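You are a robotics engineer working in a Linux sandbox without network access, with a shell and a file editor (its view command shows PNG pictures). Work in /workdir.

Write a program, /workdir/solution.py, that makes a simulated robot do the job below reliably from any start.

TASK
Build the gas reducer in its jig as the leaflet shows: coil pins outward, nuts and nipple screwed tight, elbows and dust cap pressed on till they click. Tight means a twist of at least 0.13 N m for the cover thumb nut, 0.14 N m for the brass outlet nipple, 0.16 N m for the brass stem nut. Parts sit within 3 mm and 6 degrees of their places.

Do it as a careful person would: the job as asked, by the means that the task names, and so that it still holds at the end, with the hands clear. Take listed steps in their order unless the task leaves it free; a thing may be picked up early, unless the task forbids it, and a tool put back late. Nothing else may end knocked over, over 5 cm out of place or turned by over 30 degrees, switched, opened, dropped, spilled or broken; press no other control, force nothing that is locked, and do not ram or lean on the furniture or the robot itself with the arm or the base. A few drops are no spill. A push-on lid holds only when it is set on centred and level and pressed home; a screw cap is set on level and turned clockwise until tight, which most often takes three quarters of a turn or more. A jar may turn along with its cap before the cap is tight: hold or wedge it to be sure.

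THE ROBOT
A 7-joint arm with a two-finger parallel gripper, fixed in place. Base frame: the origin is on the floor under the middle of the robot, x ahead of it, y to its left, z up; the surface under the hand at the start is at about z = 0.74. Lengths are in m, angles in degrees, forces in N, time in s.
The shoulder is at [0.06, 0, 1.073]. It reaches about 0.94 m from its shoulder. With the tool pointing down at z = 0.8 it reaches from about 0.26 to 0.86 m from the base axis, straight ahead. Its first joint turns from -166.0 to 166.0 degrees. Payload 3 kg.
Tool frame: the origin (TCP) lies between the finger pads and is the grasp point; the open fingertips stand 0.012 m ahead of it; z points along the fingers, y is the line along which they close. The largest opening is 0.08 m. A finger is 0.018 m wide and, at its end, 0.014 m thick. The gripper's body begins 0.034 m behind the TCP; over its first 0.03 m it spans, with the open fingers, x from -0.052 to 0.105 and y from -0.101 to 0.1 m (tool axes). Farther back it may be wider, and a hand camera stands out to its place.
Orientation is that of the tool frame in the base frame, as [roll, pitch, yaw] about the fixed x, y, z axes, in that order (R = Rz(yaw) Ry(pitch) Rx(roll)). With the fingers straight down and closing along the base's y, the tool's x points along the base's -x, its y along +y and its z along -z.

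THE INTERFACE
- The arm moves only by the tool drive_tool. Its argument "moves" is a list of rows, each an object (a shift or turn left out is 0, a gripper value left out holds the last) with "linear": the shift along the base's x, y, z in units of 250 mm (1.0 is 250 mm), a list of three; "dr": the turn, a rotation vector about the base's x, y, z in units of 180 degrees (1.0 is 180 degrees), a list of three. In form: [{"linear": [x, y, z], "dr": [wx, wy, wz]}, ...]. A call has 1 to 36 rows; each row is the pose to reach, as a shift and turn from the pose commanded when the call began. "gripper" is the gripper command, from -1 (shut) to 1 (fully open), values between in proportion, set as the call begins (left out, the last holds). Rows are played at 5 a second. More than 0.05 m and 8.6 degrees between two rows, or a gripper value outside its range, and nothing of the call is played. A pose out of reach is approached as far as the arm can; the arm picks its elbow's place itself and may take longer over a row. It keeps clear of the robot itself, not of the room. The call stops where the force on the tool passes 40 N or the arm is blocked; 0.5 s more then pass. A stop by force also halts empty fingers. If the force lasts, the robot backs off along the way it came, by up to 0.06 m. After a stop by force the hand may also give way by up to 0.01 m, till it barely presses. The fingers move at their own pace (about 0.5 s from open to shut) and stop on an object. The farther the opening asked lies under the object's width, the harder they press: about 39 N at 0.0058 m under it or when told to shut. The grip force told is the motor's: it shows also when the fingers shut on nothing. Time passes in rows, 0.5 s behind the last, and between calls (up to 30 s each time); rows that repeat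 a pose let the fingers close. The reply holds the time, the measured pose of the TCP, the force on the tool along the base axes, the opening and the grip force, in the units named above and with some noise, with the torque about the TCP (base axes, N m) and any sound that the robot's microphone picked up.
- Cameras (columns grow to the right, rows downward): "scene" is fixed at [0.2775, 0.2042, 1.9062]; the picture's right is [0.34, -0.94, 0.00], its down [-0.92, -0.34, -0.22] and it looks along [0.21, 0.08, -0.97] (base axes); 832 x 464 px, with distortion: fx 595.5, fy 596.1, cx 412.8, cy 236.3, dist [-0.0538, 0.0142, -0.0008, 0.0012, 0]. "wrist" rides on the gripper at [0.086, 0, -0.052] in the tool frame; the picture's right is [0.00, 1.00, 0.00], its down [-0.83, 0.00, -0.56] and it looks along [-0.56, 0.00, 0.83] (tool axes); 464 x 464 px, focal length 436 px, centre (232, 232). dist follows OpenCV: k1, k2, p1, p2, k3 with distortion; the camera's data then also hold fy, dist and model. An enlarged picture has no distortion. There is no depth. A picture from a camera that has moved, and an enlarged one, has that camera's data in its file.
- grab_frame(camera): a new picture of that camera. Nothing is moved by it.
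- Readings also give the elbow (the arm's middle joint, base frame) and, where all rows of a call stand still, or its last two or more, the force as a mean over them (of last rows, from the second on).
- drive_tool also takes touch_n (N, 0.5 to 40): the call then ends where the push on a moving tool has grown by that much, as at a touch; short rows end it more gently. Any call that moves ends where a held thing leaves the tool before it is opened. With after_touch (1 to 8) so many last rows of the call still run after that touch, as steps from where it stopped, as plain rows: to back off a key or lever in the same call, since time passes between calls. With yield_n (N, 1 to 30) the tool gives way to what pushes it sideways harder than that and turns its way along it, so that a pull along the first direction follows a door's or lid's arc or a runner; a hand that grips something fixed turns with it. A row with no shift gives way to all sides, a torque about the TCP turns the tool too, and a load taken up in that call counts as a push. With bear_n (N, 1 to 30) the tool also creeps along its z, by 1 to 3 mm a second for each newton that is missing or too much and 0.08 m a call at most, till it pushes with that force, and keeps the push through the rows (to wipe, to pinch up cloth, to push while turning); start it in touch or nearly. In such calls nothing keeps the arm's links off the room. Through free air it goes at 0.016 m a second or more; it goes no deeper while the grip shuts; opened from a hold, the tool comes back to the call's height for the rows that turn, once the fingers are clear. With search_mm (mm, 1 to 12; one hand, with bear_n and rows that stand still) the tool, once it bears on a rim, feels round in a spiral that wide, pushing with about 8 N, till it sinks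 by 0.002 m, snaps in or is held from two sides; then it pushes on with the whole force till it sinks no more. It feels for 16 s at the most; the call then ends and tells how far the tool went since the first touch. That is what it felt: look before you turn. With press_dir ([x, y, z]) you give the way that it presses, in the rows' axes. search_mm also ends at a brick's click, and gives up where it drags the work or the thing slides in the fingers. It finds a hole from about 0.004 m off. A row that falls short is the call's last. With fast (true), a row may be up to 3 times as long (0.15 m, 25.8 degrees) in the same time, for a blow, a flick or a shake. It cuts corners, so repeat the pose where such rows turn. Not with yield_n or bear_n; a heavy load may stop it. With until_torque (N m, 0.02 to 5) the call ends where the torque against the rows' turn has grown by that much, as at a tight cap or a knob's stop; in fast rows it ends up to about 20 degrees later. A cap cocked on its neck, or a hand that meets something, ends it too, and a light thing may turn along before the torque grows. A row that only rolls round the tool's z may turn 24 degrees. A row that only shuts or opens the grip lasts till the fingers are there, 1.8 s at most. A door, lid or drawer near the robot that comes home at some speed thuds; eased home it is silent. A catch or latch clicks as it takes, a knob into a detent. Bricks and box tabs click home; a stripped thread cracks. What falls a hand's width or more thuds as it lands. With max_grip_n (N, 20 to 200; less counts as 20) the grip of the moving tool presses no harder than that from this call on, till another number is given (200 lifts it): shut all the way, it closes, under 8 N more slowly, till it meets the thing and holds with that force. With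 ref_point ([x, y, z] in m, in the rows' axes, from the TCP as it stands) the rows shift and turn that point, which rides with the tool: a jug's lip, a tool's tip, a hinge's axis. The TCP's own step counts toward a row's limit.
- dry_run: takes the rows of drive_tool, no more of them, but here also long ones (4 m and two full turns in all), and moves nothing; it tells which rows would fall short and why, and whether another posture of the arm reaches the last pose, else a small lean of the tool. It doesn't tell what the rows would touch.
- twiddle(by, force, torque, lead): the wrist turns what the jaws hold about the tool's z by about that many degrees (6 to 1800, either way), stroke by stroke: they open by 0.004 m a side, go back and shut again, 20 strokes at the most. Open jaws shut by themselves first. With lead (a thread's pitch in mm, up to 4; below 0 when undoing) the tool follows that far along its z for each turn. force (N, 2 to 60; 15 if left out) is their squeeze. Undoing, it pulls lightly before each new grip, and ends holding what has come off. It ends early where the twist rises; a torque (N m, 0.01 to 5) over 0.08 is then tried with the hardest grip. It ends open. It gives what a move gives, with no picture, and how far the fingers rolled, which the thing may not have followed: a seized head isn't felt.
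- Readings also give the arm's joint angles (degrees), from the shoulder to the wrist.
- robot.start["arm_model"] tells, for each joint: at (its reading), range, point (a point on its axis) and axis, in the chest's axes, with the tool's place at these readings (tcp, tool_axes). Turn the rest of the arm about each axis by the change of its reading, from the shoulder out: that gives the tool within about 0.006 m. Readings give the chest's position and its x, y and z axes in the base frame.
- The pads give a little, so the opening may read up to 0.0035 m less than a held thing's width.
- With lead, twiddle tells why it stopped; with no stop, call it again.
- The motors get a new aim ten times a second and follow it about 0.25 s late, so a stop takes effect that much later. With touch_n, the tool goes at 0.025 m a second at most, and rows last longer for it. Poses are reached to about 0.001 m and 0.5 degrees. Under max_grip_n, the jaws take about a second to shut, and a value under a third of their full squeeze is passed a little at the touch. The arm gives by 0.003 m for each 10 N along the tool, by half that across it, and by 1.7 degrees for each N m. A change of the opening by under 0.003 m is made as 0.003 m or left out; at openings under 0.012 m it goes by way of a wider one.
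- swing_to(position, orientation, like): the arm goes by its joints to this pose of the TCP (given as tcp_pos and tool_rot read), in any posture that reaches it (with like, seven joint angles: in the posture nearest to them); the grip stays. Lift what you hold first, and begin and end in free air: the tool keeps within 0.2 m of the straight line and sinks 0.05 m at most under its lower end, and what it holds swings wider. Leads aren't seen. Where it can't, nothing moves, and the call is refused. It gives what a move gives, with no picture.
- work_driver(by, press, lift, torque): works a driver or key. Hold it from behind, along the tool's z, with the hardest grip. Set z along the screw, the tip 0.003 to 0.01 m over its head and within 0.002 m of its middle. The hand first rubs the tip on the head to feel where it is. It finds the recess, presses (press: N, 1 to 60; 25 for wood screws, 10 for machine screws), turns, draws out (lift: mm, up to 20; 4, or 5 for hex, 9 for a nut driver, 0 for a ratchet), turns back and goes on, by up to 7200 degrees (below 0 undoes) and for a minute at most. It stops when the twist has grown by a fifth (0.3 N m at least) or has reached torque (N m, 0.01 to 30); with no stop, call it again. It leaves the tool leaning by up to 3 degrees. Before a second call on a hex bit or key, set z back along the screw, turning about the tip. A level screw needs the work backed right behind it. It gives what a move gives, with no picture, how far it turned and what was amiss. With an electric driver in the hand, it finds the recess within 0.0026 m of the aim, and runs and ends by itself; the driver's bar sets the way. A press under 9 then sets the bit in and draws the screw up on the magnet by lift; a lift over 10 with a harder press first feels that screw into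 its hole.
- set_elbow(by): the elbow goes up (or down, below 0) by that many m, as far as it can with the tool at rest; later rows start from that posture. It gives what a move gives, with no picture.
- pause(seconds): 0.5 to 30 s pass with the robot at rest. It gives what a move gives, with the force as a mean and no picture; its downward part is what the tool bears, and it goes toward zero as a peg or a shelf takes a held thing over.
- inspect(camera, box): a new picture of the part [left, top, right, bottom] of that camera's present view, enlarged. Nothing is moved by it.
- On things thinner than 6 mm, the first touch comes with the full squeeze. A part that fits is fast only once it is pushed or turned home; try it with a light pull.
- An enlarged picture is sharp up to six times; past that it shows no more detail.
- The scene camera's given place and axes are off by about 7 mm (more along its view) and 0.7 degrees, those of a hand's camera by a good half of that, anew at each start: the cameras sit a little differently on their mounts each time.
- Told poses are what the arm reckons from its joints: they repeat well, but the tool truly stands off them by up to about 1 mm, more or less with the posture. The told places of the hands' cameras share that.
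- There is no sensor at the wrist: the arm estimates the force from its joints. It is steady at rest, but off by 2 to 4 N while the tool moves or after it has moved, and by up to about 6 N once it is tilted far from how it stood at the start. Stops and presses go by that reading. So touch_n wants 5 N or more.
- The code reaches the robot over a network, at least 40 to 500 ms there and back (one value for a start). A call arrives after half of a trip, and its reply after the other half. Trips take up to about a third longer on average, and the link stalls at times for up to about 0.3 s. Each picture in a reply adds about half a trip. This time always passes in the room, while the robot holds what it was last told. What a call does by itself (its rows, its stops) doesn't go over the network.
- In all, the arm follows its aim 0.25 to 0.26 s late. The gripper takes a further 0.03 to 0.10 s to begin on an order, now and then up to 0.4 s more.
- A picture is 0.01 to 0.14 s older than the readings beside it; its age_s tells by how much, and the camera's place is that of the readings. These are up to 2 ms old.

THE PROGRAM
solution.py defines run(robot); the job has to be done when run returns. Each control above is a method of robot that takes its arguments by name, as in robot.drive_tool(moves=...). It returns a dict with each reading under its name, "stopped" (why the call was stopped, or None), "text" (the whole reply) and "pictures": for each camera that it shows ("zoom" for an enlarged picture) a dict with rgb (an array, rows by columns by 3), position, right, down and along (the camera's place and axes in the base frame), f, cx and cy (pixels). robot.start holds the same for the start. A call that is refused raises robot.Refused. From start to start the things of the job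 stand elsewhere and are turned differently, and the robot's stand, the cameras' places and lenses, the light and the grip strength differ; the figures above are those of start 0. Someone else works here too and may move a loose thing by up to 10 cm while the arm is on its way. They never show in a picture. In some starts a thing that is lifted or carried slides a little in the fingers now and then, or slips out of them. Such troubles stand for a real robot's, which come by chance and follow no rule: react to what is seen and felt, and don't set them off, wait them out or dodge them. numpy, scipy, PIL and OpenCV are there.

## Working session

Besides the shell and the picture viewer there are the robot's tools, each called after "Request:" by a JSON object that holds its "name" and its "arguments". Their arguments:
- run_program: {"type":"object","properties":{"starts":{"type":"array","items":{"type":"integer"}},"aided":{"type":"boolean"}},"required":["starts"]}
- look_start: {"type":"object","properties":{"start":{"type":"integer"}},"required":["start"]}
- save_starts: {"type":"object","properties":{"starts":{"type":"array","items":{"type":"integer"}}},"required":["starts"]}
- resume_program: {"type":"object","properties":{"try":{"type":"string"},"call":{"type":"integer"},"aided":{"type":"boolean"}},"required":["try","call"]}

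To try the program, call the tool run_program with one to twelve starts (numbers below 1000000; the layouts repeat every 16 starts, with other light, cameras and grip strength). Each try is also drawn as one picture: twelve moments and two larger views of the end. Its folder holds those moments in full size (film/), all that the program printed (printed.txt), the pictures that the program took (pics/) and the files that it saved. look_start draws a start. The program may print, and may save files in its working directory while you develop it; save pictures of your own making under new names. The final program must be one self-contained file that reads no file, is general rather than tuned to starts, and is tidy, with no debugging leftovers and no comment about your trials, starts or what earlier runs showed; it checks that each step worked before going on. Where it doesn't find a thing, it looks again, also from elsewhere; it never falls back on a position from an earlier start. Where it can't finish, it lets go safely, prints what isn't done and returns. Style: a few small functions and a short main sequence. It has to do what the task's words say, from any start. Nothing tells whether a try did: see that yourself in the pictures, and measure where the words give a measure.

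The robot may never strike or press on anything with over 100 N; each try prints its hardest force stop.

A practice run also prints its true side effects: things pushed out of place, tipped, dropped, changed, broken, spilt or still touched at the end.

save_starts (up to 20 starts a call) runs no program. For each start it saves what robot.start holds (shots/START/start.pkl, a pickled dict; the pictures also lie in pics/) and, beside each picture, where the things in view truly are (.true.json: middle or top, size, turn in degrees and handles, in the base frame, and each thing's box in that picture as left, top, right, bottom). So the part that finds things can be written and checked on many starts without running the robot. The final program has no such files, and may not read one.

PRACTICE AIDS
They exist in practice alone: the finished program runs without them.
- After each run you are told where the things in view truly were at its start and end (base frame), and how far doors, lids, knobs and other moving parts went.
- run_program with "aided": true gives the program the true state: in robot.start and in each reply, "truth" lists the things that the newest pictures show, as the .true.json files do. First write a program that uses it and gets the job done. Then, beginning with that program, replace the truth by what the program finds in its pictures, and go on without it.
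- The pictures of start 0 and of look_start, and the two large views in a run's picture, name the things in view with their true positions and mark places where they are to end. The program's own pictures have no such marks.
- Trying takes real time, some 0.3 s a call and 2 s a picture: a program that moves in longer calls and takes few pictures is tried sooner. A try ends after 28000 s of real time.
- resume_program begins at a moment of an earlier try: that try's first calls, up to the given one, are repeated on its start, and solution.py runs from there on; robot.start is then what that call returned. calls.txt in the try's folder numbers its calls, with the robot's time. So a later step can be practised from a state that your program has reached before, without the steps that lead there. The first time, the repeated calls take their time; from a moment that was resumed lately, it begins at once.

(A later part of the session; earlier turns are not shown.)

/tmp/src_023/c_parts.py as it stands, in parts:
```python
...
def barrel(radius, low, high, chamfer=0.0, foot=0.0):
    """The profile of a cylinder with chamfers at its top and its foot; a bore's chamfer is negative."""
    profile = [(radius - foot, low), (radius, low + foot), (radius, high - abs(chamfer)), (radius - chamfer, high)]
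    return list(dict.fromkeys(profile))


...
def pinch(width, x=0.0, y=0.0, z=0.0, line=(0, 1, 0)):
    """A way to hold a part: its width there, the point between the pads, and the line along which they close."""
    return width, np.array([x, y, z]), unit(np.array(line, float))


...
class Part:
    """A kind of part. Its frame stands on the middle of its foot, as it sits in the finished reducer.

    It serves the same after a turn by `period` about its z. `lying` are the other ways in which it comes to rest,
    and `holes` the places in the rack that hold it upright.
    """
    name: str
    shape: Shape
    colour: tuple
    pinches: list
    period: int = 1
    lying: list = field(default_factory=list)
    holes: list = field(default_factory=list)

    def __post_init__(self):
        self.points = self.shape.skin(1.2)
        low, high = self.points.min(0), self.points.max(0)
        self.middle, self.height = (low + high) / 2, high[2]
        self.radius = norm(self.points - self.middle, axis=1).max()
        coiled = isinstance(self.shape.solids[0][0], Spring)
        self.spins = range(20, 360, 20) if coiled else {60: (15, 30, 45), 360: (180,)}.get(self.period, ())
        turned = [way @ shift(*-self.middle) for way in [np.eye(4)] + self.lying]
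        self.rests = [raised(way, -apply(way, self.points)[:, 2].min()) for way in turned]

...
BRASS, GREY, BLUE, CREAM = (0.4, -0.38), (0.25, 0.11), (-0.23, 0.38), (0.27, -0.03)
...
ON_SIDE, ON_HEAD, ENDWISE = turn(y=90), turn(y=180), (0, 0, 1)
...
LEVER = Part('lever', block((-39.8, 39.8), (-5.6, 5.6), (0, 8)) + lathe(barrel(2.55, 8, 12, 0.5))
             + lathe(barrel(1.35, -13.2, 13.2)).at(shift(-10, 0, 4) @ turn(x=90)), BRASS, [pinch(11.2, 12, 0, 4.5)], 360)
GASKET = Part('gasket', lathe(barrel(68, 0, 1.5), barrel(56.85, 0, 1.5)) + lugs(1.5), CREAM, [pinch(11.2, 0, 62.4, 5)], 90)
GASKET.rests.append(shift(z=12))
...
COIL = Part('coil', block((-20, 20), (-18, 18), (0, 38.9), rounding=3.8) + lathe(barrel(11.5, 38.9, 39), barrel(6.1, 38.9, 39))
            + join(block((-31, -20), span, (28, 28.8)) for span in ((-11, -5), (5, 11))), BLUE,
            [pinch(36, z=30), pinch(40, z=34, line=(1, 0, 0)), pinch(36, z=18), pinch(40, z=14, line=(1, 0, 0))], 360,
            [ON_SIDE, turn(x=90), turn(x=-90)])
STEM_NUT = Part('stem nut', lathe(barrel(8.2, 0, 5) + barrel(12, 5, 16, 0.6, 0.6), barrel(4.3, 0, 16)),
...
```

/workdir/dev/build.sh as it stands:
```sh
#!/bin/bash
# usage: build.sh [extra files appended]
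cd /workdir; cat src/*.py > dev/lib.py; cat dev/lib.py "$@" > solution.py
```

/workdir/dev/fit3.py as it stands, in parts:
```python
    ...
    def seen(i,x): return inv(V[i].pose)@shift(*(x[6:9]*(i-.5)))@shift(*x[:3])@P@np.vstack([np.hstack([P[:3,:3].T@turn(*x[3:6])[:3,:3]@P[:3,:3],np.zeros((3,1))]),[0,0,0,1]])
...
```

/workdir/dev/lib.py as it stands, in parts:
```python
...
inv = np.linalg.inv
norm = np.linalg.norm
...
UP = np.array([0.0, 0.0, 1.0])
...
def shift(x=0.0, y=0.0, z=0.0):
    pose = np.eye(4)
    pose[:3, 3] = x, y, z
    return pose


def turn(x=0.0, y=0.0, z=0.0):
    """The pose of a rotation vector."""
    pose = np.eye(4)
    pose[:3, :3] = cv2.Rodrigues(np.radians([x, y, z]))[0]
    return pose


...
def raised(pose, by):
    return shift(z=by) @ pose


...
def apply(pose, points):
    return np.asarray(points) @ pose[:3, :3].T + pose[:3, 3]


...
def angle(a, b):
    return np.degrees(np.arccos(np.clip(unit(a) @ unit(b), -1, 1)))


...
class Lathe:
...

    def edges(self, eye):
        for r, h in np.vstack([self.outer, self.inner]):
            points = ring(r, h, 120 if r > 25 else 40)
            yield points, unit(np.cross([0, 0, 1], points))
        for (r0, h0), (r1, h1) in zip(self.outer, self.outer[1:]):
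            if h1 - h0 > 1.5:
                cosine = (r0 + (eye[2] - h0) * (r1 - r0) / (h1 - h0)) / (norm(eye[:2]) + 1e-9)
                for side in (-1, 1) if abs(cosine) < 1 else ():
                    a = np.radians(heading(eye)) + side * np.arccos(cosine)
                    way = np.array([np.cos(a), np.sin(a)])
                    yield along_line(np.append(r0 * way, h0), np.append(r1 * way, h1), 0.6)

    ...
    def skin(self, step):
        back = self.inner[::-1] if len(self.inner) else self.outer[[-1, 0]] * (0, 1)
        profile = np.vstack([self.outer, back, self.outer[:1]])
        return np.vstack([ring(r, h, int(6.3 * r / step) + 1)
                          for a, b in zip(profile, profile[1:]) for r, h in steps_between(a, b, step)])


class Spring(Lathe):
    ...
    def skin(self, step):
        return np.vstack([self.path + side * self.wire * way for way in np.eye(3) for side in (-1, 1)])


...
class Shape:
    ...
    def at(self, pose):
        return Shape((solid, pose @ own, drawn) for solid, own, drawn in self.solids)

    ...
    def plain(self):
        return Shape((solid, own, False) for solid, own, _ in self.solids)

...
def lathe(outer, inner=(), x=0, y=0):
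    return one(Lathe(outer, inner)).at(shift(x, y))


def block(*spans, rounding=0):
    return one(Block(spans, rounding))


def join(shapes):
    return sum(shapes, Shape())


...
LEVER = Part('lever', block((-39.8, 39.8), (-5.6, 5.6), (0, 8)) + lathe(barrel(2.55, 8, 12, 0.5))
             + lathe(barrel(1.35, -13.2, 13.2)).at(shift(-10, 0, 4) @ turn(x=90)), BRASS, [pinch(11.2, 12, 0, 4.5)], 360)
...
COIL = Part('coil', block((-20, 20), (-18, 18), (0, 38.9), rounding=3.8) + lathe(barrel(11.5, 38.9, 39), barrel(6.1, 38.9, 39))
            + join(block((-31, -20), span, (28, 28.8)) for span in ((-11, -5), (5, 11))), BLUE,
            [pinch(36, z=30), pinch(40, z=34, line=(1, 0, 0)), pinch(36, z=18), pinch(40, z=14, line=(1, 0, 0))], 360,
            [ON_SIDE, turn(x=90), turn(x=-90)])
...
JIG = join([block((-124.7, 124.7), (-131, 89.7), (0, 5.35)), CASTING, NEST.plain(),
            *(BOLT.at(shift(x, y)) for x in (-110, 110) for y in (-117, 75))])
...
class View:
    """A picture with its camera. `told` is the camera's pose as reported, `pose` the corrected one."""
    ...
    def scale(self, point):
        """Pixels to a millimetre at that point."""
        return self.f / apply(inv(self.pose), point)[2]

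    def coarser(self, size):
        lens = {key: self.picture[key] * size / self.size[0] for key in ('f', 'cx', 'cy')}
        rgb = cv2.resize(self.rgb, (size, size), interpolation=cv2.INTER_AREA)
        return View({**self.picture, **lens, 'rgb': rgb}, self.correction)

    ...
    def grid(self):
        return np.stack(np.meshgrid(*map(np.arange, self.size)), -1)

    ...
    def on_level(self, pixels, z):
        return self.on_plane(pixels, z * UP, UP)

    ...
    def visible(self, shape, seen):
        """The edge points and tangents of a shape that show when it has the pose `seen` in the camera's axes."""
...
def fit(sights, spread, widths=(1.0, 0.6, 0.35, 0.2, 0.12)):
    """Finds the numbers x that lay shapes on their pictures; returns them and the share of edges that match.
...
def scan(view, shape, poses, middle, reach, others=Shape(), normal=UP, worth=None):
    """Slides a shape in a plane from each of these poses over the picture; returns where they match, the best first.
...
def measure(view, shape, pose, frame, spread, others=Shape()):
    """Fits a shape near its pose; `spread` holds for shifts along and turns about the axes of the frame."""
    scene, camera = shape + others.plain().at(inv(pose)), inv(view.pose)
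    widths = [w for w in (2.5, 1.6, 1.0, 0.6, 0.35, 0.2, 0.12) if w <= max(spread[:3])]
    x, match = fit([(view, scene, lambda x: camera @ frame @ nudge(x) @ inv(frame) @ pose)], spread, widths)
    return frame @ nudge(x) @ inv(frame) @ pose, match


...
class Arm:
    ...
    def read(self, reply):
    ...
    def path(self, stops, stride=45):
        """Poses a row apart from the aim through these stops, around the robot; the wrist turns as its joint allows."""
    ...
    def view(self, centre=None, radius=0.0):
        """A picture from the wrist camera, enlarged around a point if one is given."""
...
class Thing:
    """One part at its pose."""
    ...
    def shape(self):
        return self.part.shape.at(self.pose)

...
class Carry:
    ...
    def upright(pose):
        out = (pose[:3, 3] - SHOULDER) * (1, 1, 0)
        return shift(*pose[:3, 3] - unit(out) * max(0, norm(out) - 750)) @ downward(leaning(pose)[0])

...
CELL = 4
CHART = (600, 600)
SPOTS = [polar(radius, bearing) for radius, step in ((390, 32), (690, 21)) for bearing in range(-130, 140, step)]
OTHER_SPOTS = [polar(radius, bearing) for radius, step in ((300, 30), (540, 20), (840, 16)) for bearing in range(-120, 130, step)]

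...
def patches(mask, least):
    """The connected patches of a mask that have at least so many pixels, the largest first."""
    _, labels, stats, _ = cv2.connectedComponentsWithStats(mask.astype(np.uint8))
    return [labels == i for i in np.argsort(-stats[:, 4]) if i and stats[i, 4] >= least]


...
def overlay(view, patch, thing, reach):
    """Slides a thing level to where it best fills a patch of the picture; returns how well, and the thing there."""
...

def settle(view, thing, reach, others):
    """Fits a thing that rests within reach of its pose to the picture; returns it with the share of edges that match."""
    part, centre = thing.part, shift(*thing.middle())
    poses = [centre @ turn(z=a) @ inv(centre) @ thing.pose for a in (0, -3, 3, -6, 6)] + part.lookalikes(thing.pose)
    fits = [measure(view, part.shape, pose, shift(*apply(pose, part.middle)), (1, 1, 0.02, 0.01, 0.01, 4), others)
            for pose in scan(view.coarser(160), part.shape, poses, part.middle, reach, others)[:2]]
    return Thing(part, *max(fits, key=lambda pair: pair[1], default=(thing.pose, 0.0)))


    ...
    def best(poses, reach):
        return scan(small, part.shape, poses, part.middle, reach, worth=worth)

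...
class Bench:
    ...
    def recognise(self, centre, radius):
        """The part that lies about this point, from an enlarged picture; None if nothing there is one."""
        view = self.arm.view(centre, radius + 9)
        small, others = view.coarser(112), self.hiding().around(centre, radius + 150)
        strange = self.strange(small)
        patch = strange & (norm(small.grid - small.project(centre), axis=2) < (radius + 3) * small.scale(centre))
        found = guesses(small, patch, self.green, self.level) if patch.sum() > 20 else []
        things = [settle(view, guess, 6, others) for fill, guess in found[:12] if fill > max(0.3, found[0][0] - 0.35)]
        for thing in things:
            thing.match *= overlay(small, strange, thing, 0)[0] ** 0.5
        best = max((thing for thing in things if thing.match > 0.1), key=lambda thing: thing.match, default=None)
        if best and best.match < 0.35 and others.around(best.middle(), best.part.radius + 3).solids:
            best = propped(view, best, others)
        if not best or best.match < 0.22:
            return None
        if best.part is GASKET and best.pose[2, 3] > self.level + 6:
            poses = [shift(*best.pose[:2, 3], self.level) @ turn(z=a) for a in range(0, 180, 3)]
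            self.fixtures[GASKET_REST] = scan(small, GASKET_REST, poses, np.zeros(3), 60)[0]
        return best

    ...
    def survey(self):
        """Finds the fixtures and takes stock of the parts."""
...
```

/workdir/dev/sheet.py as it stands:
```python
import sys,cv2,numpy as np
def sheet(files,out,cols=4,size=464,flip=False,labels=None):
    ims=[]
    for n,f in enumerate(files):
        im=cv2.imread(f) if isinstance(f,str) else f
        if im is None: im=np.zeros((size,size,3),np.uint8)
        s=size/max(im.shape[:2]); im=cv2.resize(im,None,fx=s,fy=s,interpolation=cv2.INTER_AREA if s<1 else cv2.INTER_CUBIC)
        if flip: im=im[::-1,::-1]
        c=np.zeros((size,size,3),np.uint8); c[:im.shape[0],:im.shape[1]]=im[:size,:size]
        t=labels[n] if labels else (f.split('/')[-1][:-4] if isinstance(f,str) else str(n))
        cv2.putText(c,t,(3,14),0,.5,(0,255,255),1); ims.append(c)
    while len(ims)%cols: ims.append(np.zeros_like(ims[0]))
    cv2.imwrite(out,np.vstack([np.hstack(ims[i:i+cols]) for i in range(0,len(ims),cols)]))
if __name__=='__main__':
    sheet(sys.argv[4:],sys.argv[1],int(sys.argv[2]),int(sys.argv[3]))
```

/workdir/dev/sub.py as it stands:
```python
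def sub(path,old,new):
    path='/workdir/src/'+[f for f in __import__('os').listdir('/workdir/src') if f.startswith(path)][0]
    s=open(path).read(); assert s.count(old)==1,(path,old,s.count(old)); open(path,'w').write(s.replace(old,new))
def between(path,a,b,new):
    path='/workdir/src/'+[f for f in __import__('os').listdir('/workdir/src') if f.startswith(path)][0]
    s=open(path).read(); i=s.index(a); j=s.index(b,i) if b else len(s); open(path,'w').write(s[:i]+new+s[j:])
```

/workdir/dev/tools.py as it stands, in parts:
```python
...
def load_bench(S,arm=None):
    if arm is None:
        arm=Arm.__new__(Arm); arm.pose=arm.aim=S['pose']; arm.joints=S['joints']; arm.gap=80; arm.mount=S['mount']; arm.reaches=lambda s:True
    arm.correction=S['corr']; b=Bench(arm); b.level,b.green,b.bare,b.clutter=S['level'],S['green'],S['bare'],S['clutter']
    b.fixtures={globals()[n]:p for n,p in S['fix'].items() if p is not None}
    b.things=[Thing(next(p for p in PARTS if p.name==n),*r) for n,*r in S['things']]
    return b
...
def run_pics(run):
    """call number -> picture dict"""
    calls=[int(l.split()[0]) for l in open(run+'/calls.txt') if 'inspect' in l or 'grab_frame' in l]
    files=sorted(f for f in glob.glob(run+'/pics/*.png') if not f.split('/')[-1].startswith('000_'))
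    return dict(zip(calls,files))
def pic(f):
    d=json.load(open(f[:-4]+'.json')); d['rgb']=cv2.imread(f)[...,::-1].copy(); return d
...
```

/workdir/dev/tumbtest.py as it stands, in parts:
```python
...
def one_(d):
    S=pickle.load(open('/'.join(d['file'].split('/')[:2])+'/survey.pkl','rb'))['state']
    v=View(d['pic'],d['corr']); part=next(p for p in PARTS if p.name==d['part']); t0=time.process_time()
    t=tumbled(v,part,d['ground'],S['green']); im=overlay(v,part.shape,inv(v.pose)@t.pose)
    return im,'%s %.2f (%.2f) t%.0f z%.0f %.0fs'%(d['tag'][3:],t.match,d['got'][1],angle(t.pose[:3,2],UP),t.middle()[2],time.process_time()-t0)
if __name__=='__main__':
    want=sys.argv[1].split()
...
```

```bash
cd /workdir; R=runs/024_start; python3 dev/sheet.py /tmp/s.png 6 300 ${R}67/m030.jpg ${R}67/m031.jpg ${R}67/m035.jpg ${R}67/m046.jpg ${R}67/m047.jpg ${R}67/m048.jpg ${R}67/m051.jpg ${R}67/m062.jpg ${R}67/m066.jpg ${R}67/m069.jpg ${R}67/m071.jpg ${R}67/m074.jpg ${R}68/m116.jpg ${R}68/m118.jpg ${R}68/m119.jpg ${R}68/m128.jpg ${R}68/m129.jpg ${R}70/m097.jpg ${R}70/m099.jpg ${R}70/m101.jpg ${R}70/m102.jpg ${R}70/m110.jpg ${R}70/m118.jpg ${R}70/m096.jpg
```

```text
(no output)
```

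View /tmp/s.png

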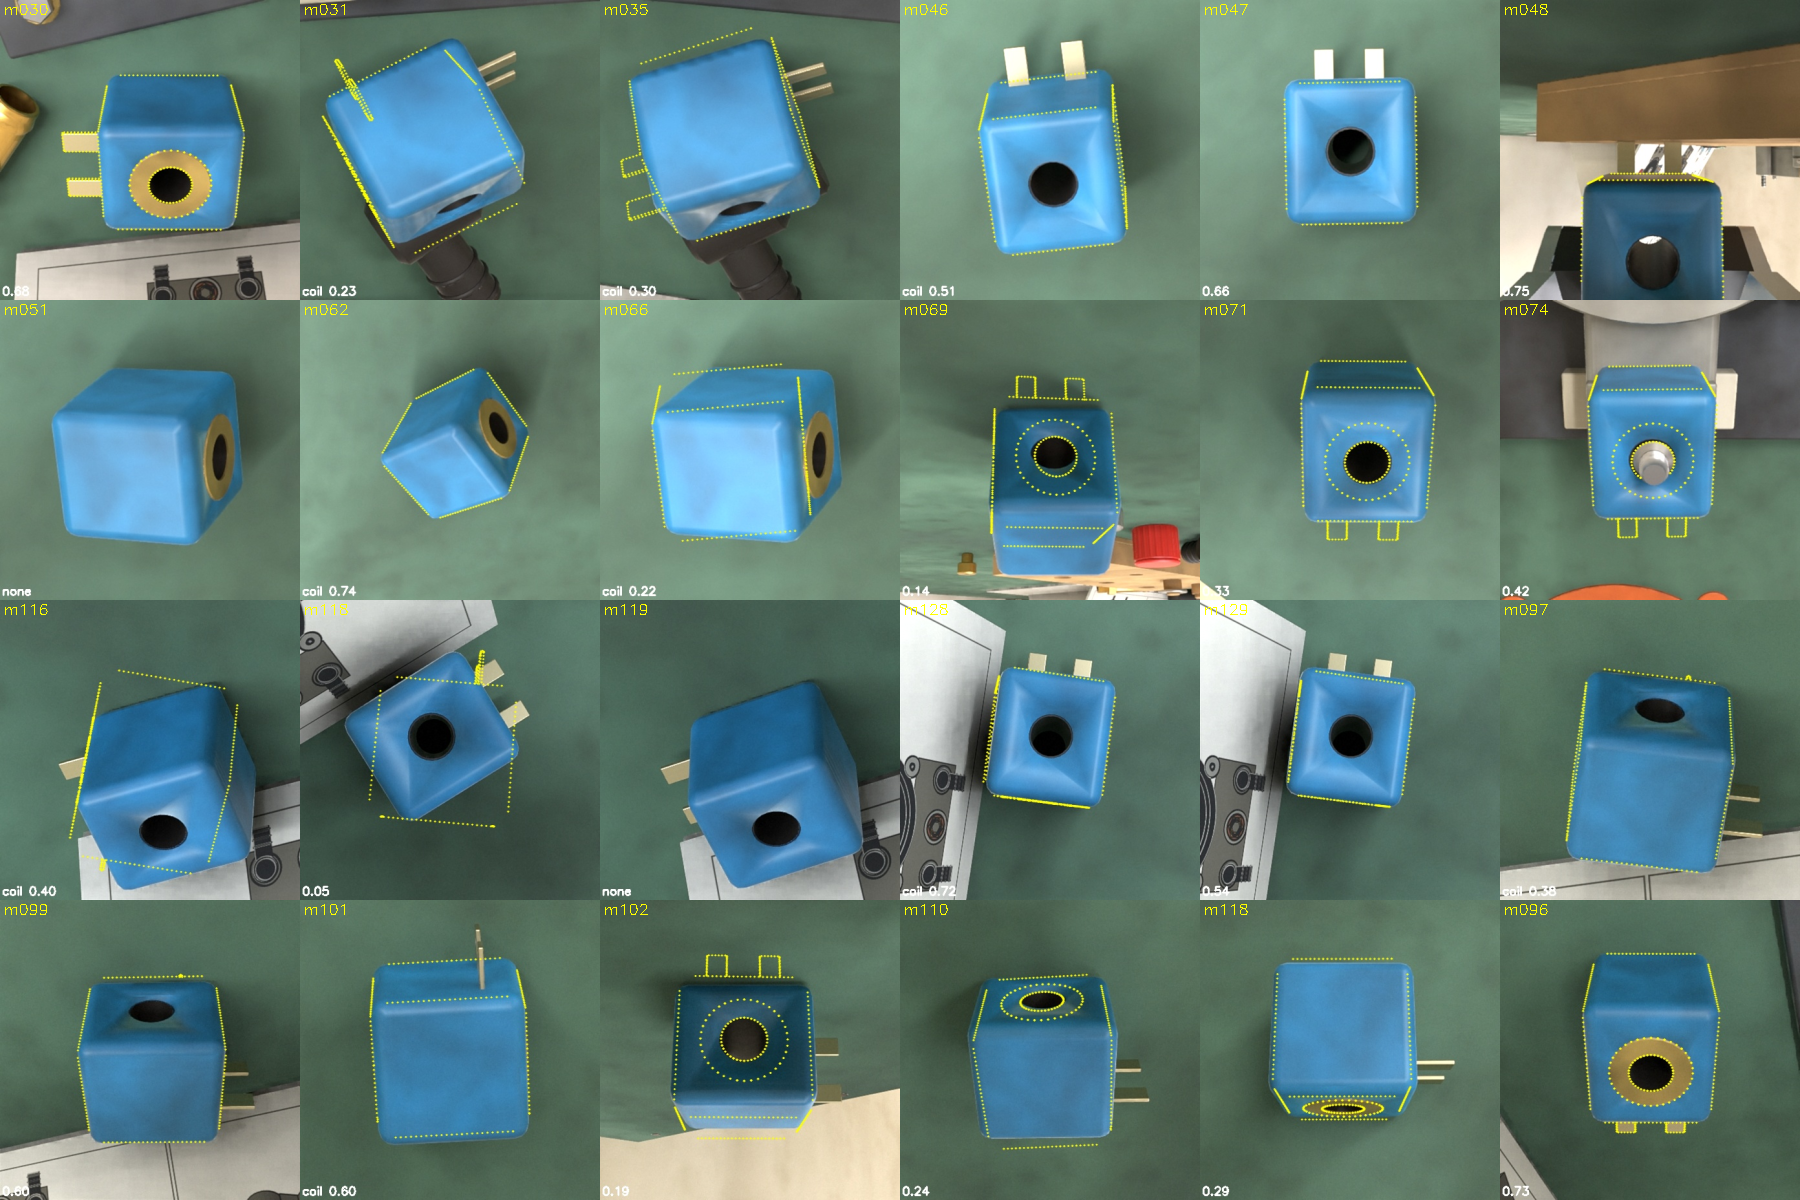

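```bash
cd /workdir; python3 - <<'E'
import glob,collections,re
C=collections.Counter(); N=collections.Counter(); per=collections.defaultdict(list)
for r in sorted(glob.glob('runs/0*')):
    try: L=open(r+'/log.txt').read().split('\n')
    except: continue
    last=None
    for l in L:
        if l.startswith('== plan'):
            last=re.match(r'== plan (.*?) (True|False)',l).group(1); N[last]+=1
        if 'left the tool' in l and l.startswith('    #'):
            C[last]+=1; per[r].append(last)
print(C); print(N)
for r,v in per.items(): print(r,v)
E
```

```text
Counter({'elbow': 7, 'coil': 5, 'nipple': 4, 'stem nut': 4, 'lever': 4, 'gasket': 3, 'thumb nut': 2, 'cover': 1, 'steel washer': 1, 'diaphragm': 1})
Counter({'elbow': 221, 'nipple': 124, 'copper washer': 109, 'gasket': 92, 'coil': 92, 'lever': 90, 'valve seat': 89, 'narrow spring': 81, 'thumb nut': 75, 'strainer': 61, 'dust cap': 55, 'stem nut': 52, 'diaphragm': 51, 'steel washer': 44, 'wide spring': 38, 'cover': 27})
runs/016_start5 ['nipple']
runs/017_start1 ['thumb nut', 'nipple']
runs/017_start7 ['thumb nut']
runs/019_start1 ['elbow', 'elbow']
runs/019_start5 ['elbow', 'elbow']
runs/019_start8 ['elbow']
runs/021_start19 ['elbow']
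runs/021_start21 ['cover', 'stem nut']
runs/021_start22 ['coil', 'coil']
runs/021_start30 ['elbow', 'steel washer', 'stem nut', 'stem nut']
runs/022_start30 ['nipple']
runs/022_start33 ['coil', 'coil']
runs/022_start39 ['lever', 'diaphragm']
runs/023_start22 ['nipple']
runs/023_start24 ['coil', 'stem nut']
runs/023_start57 ['gasket', 'gasket']
runs/024_start65 ['lever', 'gasket']
runs/024_start66 ['lever', 'lever']
```

```bash
cd /workdir; rm -rf /tmp/src_024; cp -r src /tmp/src_024; bash dev/build.sh; python3 - <<'E'
import sys; sys.path.insert(0,'dev')
from tools import *
from scipy.spatial import ConvexHull
def rests(pts,com):
    h=ConvexHull(pts); out={}
    for simp,eq in zip(h.simplices,h.equations):
        n=eq[:3]; p=com-(n@com+eq[3])*n; A=np.vstack([pts[simp].T,np.ones(3)]); w=np.linalg.lstsq(A,np.append(p,1),rcond=None)[0]
        if (w>-1e-6).all(): out[tuple(np.round(n,2))]=(n,-(n@com+eq[3]))
    for n,d in out.values():
        up=-n; roll=np.degrees(np.arctan2(up[1],up[2])); pitch=np.degrees(-np.arcsin(up[0]))
        print('up',up.round(3),'turn(y=%.1f) @ turn(x=%.1f)'%(pitch,roll),'h %.1f'%d, (turn(y=pitch)@turn(x=roll))[2,:3].round(3))
rests(LEVER.shape.skin(.4),np.array([-.1,0,4.1]))
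E
R=runs/024_start; grep -n 'rec m\|tumbled\|second look\|look d' ${R}67/log.txt | awk -F: '$1>224' | head -24 | cut -c1-120;  sed -n 25,60p ${R}68/log.txt | grep 'rec m\|tumbled\|second look' | head
```

```text
up [-0.15  0.99 -0.  ] turn(y=8.9) @ turn(x=90.0) h 11.7 [-0.15  0.99  0.  ]
up [-0.04 -0.54 -0.84] turn(y=2.1) @ turn(x=-147.5) h 7.8 [-0.04 -0.54 -0.84]
up [-0.14  0.98 -0.13] turn(y=8.3) @ turn(x=97.3) h 11.8 [-0.14  0.98 -0.13]
up [-0.14 -0.98 -0.13] turn(y=8.3) @ turn(x=-97.3) h 11.8 [-0.14 -0.98 -0.13]
up [-0.04  0.54 -0.84] turn(y=2.1) @ turn(x=147.5) h 7.8 [-0.04  0.54 -0.84]
up [-0.15 -0.99  0.  ] turn(y=8.9) @ turn(x=-90.0) h 11.7 [-0.15 -0.99  0.  ]
up [-1. -0.  0.] turn(y=90.0) @ turn(x=-0.0) h 39.9 [-1.  0.  0.]
up [0. 0. 1.] turn(y=-0.0) @ turn(x=0.0) h 4.1 [0. 0. 1.]
up [1. 0. 0.] turn(y=-90.0) @ turn(x=0.0) h 39.7 [1. 0. 0.]
up [-0.  0. -1.] turn(y=0.0) @ turn(x=180.0) h 7.9 [ 0.  0. -1.]
225:   m114 look d [-0.4  0.3 -0. ] match 0.47
230: rec m115 [475. 131.] 42 ('lever', 0.22, 'tilt', 0) 3.0
231: rec m116 [482. 149.] 24 None 0.9
232: rec m117 [450. 117.] 13 None 0.4
236:   m119 look d [-3.2  4.5  0. ] match 0.18
241: rec m120 [710. -68.] 40 None 3.3
242: rec m121 [709. -68.] 40 None 3.0
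243: rec m122 [616.  88.] 9 None 0.2
249:   m128 tumbled [712. -66. 739.] -> [711. -69. 745.] tilt 39 match 0.41 cpu 8.8
250:   m129 tumbled [711. -69. 733.] -> [710. -68. 748.] tilt 33 match 0.36 cpu 10.4
251:   m130 second look [710. -68. 749.] tilt 34 match 0.29
252: rec m131 [616.  88.] 9 None 0.2
255:   m132 look d [0.3 0.2 0. ] match 0.35
259: rec m133 [712. -64.] 40 None 1.8
260: rec m134 [616.  88.] 9 None 0.2
261: rec m135 [712. -64.] 41 None 2.0
262: rec m136 [616.  87.] 9 None 0.2
263: rec m137 [711. -64.] 41 None 1.9
269:   m143 tumbled [714. -64. 739.] -> [722. -67. 719.] tilt 12 match 0.31 cpu 10.1
270:   m144 tumbled [722. -67. 707.] -> [711. -66. 747.] tilt 33 match 0.37 cpu 9.9
271:   m145 second look [712. -65. 749.] tilt 33 match 0.35
272: rec m146 [615.  88.] 9 None 0.2
275:   m147 look d [ 0.2 -0.1  0. ] match 0.33
279: rec m148 [711. -68.] 41 None 2.0
 rec m24 [732.  88.] 26 None 3.7
 rec m25 [730.  89.] 25 ('stem nut', 0.49, 'tilt', 91) 3.5
 rec m26 [739.  97.] 15 ('stem nut', 0.36, 'tilt', 87) 3.0
   m31 tumbled [737. 104. 763.] -> [726. 107. 792.] tilt 104 match 0.28 cpu 8.6
   m32 tumbled [804. 161. 757.] -> [798. 135. 792.] tilt 62 match 0.33 cpu 9.3
   m33 tumbled [647.  82. 849.] -> [683. 109. 872.] tilt 67 match 0.42 cpu 9.2
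   m35 tumbled [683. 109. 860.] -> [695. 149. 882.] tilt 118 match 0.21 cpu 8.9
   m36 second look [699. 106. 843.] tilt 67 match 0.19
   m37 tumbled [798. 135. 780.] -> [793. 113. 804.] tilt 84 match 0.38 cpu 8.6
   m38 second look [802. 117. 777.] tilt 84 match 0.23
```

```bash
cd /workdir; python3 - <<'E'
import sys; sys.path.insert(0,'dev')
from sub import *
sub('b','''    def edges(self, eye):
        for i, k in itertools.product(range(8), (1, 2, 4)):''','''    def symmetries(self):
        """The turns about its middle that leave it about the same."""
        size, middle = self.high - self.low, shift(*(self.low + self.high) / 2)
        turns = [turn(*way) for way in Rotation.create_group('O').as_rotvec(degrees=True)]
        return [middle @ way @ inv(middle) for way in turns if np.allclose(abs(apply(way, size)), size, rtol=0.15)]

    def edges(self, eye):
        for i, k in itertools.product(range(8), (1, 2, 4)):''')
sub('c','''    and `holes` the places in the rack that hold it upright.
''','''    and `holes` the places in the rack that hold it upright. A `boxy` part shows much the same outline on other faces.
''')
sub('c','''    holes: list = field(default_factory=list)
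''','''    holes: list = field(default_factory=list)
    boxy: bool = False
''')
sub('c','''        coiled = isinstance(self.shape.solids[0][0], Spring)
        self.spins = range(20, 360, 20) if coiled else {60: (15, 30, 45), 360: (180,)}.get(self.period, ())
''','''        body = self.shape.solids[0][0]
        self.twins = body.symmetries() if self.boxy else []
        self.spins = range(20, 360, 20) if isinstance(body, Spring) else (15, 30, 45) if self.period == 60 else ()
''')
sub('c','''BRASS, [pinch(11.2, 12, 0, 4.5)], 360)''','''
             BRASS, [pinch(11.2, 12, 0, 4.5)] + [pinch(13.3, 20, 0, 4, (0, 11.2, side)) for side in (-7.1, 7.1)], 360,
             [turn(y=2.1) @ turn(x=147.5), turn(y=2.1) @ turn(x=-147.5), turn(y=-90)], boxy=True)''')
sub('c','''@ turn(x=90)), \n''','''@ turn(x=90)),\n''')
sub('c','''             + join(block((-31''' if False else '''            + join(block((-31, -20), span, (28, 28.8)) for span in ((-11, -5), (5, 11))), BLUE,''','''            + lathe(barrel(6.1, -0.1, 0)) + join(block((-31, -20), span, (28, 28.8)) for span in ((-11, -5), (5, 11))), BLUE,''')
sub('c','''[ON_SIDE, turn(x=90), turn(x=-90)])''','''[ON_SIDE, turn(x=90), turn(x=-90), ON_HEAD, turn(y=-66.5)], boxy=True)''')
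E
grep -n "lookalikes\|spins" src/*.py; grep -n "LEVER = " -A4 src/c_parts.py
```

```text
src/c_parts.py:43:        self.spins = range(20, 360, 20) if isinstance(body, Spring) else (15, 30, 45) if self.period == 60 else ()
src/c_parts.py:50:    def lookalikes(self, pose):
src/c_parts.py:52:        return [pose @ turn(z=a) for a in self.spins]
src/f_bench.py:123:    spins = abs(wrap(twist(goal) - twist(arm.aim))) > 30
src/f_bench.py:124:    stops = [arm.aim, upright(arm.aim), upright(goal), goal] if spins else [arm.aim, goal]
src/g_seeing.py:87:    poses = [centre @ turn(z=a) @ inv(centre) @ thing.pose for a in (0, -3, 3, -6, 6)] + part.lookalikes(thing.pose)
src/g_seeing.py:107:    poses += part.lookalikes(thing.pose) if part.period < 360 else []
src/g_seeing.py:149:    poses = [shift(*deeper * sight) @ pose for deeper in range(-30, 31, 2) for pose in [thing.pose] + part.lookalikes(thing.pose)]
72:LEVER = Part('lever', block((-39.8, 39.8), (-5.6, 5.6), (0, 8)) + lathe(barrel(2.55, 8, 12, 0.5))
73-             + lathe(barrel(1.35, -13.2, 13.2)).at(shift(-10, 0, 4) @ turn(x=90)),
74-             BRASS, [pinch(11.2, 12, 0, 4.5)] + [pinch(13.3, 20, 0, 4, (0, 11.2, side)) for side in (-7.1, 7.1)], 360,
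75-             [turn(y=2.1) @ turn(x=147.5), turn(y=2.1) @ turn(x=-147.5), turn(y=-90)], boxy=True)
76-GASKET = Part('gasket', lathe(barrel(68, 0, 1.5), barrel(56.85, 0, 1.5)) + lugs(1.5), CREAM, [pinch(11.2, 0, 62.4, 5)], 90)
```

```bash
cd /workdir; python3 - <<'E'
import sys; sys.path.insert(0,'dev')
from sub import *
sub('c','''(15, 30, 45) if self.period == 60 else ()''','''{60: (15, 30, 45), 360: (180,)}.get(self.period, ())''')
sub('g','''def settle(view, thing, reach, others):''','''def right_way_round(view, thing, others):
    """Of the ways round in which a boxy part has this outline, the one that explains the most edges in the picture."""
    def worth(pixels, match):
        return match ** 2 * len(pixels)

    def lowest(pose, points):
        return apply(pose, points)[:, 2].min()

    def showing(pose):
        return view.visible(part.shape + others.plain().at(inv(pose)), inv(view.pose) @ pose)[0]

    part, body = thing.part, thing.part.shape.solids[0][0].skin(3)
    poses = [raised(thing.pose @ twin, lowest(thing.pose, body) - lowest(thing.pose @ twin, body)) for twin in part.twins]
    poses = [pose for pose in poses if lowest(pose, part.points) > lowest(thing.pose, part.points) - 2]
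    fits = [Thing(part, *measure(view, part.shape, pose, shift(*apply(pose, part.middle)), RESTING, others))
            for pose in scan(view.coarser(160), part.shape, poses, part.middle, 6, others, worth=worth)[:4]]
    return max([thing] + fits, key=lambda fit: worth(showing(fit.pose), fit.match) * (1.1 if fit is thing else 1))


def settle(view, thing, reach, others):''')
sub('g','''    fits = [measure(view, part.shape, pose, shift(*apply(pose, part.middle)), (1, 1, 0.02, 0.01, 0.01, 4), others)
            for pose in scan(view.coarser(160), part.shape, poses, part.middle, reach, others)[:2]]
    return Thing(part, *max(fits, key=lambda pair: pair[1], default=(thing.pose, 0.0)))''','''    fits = [measure(view, part.shape, pose, shift(*apply(pose, part.middle)), RESTING, others)
            for pose in scan(view.coarser(160), part.shape, poses, part.middle, reach, others)[:2]]
    return right_way_round(view, Thing(part, *max(fits, key=lambda pair: pair[1], default=(thing.pose, 0.0))), others)''')
sub('g','''CHART = (600, 600)
''','''CHART = (600, 600)
RESTING = (1, 1, 0.02, 0.01, 0.01, 4)
''')
E
bash dev/build.sh
cat > dev/coilset.py <<'E'
# pictures with a loose coil in them
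import sys; sys.path.insert(0,'/workdir/dev')
from tools import *
out=[]
for r in sorted(glob.glob('runs/02[1-4]*')):
    try: L=open(r+'/log.txt').read()
    except: continue
    if not (('DROP coil' in L) or 'since the coil' in L or r in('runs/021_start22','runs/022_start33','runs/023_start24')): continue
    n=0
    for call,f in run_pics(r).items():
        if 'zoom' not in f: continue
        im=cv2.imread(f).astype(int); blue=(im[...,0]>1.6*im[...,2]+15)&(im[...,0]>1.15*im[...,1])
        if blue.mean()>0.08: out.append((r,call,f))
print(len(out)); pickle.dump(out,open('/tmp/coilset.pkl','wb'))
import collections; print(collections.Counter(o[0] for o in out))
E
python3 dev/coilset.py
```

```text
213
Counter({'runs/024_start67': 33, 'runs/022_start47': 29, 'runs/024_start70': 29, 'runs/022_start33': 27, 'runs/024_start68': 20, 'runs/021_start22': 13, 'runs/022_start36': 12, 'runs/024_start65': 11, 'runs/021_start26': 10, 'runs/023_start24': 10, 'runs/024_start69': 10, 'runs/024_start71': 9})
```

```bash
cd /workdir; cat > dev/coiltest.py <<'E'
import sys,time; sys.path.insert(0,'/workdir/dev')
from tools import *
import lib
from multiprocessing import Pool
def prep(c):
    r,call,f=c; S=pickle.load(open(r+'/survey.pkl','rb'))['state']; b=load_bench(S)
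    b.things=[t for t in b.things if t.part is not COIL]
    v=View(pic(f),S['corr']); b.arm.pose=v.told@inv(S['mount']); b.arm.view=lambda c,rad:v
    im=v.rgb.astype(int); blue=(im[...,2]>1.6*im[...,0]+15)&(im[...,2]>1.15*im[...,1])
    p=patches(blue,50)[0]; pixel,rad=cv2.minEnclosingCircle(np.float32(v.grid[p]))
    c=v.on_level(pixel,b.level+18); return b,v,c,rad/v.scale(c),pixel
def one_(c):
    b,v,c0,rad,pixel=prep(c); t0=time.process_time()
    centre=v.on_level(pixel,b.level+8); t=b.recognise(centre,rad+6)
    im=overlay(v,t.part.shape,inv(v.pose)@t.pose) if t else v.rgb[...,::-1].copy()
    return im,'%s_%d '%(c[0][-2:],c[1])+('%s %.2f t%.0f %.0fs'%(t.part.name[:5],t.match,angle(t.pose[:3,2],UP),time.process_time()-t0) if t else 'none')
if __name__=='__main__':
    L=[]; seen=[]
    for c in pickle.load(open('/tmp/coilset.pkl','rb')):
        b,v,c0,rad,_=prep(c); key=np.append(c0,v.pose[:3,3])
        if 21<rad<32 and norm(apply(inv(b.fixtures[JIG]),c0)[:2])>150 and not any(s[0]==c[0] and norm(s[1]-key)<25 for s in seen): L.append(c); seen.append((c[0],key))
    print(len(L)); L=L[int(sys.argv[1]):int(sys.argv[2])]
    with Pool(2) as p: R=p.map(one_,L,1)
    sheet([r[0] for r in R],'/tmp/s.png',8,230,labels=[r[1] for r in R])
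E
time python3 dev/coiltest.py 0 200
```

```text
78
Still running in the background as job /tmp/bash_jobs.1000/cc430d5d470c (pid 8464).
```

```bash
top -bn1 | head -15; cat /tmp/bash_jobs.1000/cc430d5d470c/std*
```

```text
top - 07:42:40 up 12:30,  0 users,  load average: 2.02, 1.98, 1.48
Tasks: 87 total, 3 running, 84 sleep, 0 d-sleep, 0 stopped, 0 zombie
%Cpu(s):100.0 us,  0.0 sy,  0.0 ni,  0.0 id,  0.0 wa,  0.0 hi,  0.0 si,  0.0 st 
MiB Mem :   3984.7 total,   3189.7 free,    577.4 used,    472.6 buff/cache     
MiB Swap:      0.0 total,      0.0 free,      0.0 used.   3407.4 avail Mem 

  PID USER      PR  NI    VIRT    RES    SHR S  %CPU  %MEM     TIME+ COMMAND
 8489 agent     20   0  594116 113476  24496 R  98.0   2.8  15:02.29 python3.13
 8490 agent     20   0  592488 111860  24496 R  98.0   2.7  15:01.88 python3.13
    1 root      10 -10   68324  14876   9900 S   0.0   0.4   3:48.09 process_a+
    2 root      20   0       0      0      0 S   0.0   0.0   0:00.02 kthreadd
    3 root      20   0       0      0      0 S   0.0   0.0   0:00.00 pool_work+
    4 root       0 -20       0      0      0 I   0.0   0.0   0:00.00 kworker/R+
    5 root       0 -20       0      0      0 I   0.0   0.0   0:00.00 kworker/R+
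    6 root       0 -20       0      0      0 I   0.0   0.0   0:00.00 kworker/R+
78
```

```bash
cd /workdir; kill -- -$(cat /tmp/bash_jobs.1000/cc430d5d470c/pid); python3 - <<'E'
import sys; sys.path.insert(0,'dev')
from sub import *
sub('g','''    return right_way_round(view, Thing(part, *max(fits, key=lambda pair: pair[1], default=(thing.pose, 0.0))), others)''','''    return Thing(part, *max(fits, key=lambda pair: pair[1], default=(thing.pose, 0.0)))''')
sub('g','''        if not best or best.match < 0.22:
            return None
''','''        if not best or (best := right_way_round(view, best, others)).match < 0.22:
            return None
''')
E
bash dev/build.sh; time timeout 560 python3 dev/coiltest.py 0 64
```

```text
78
real	6m34.487s
user	11m34.518s
sys	0m2.721s
```

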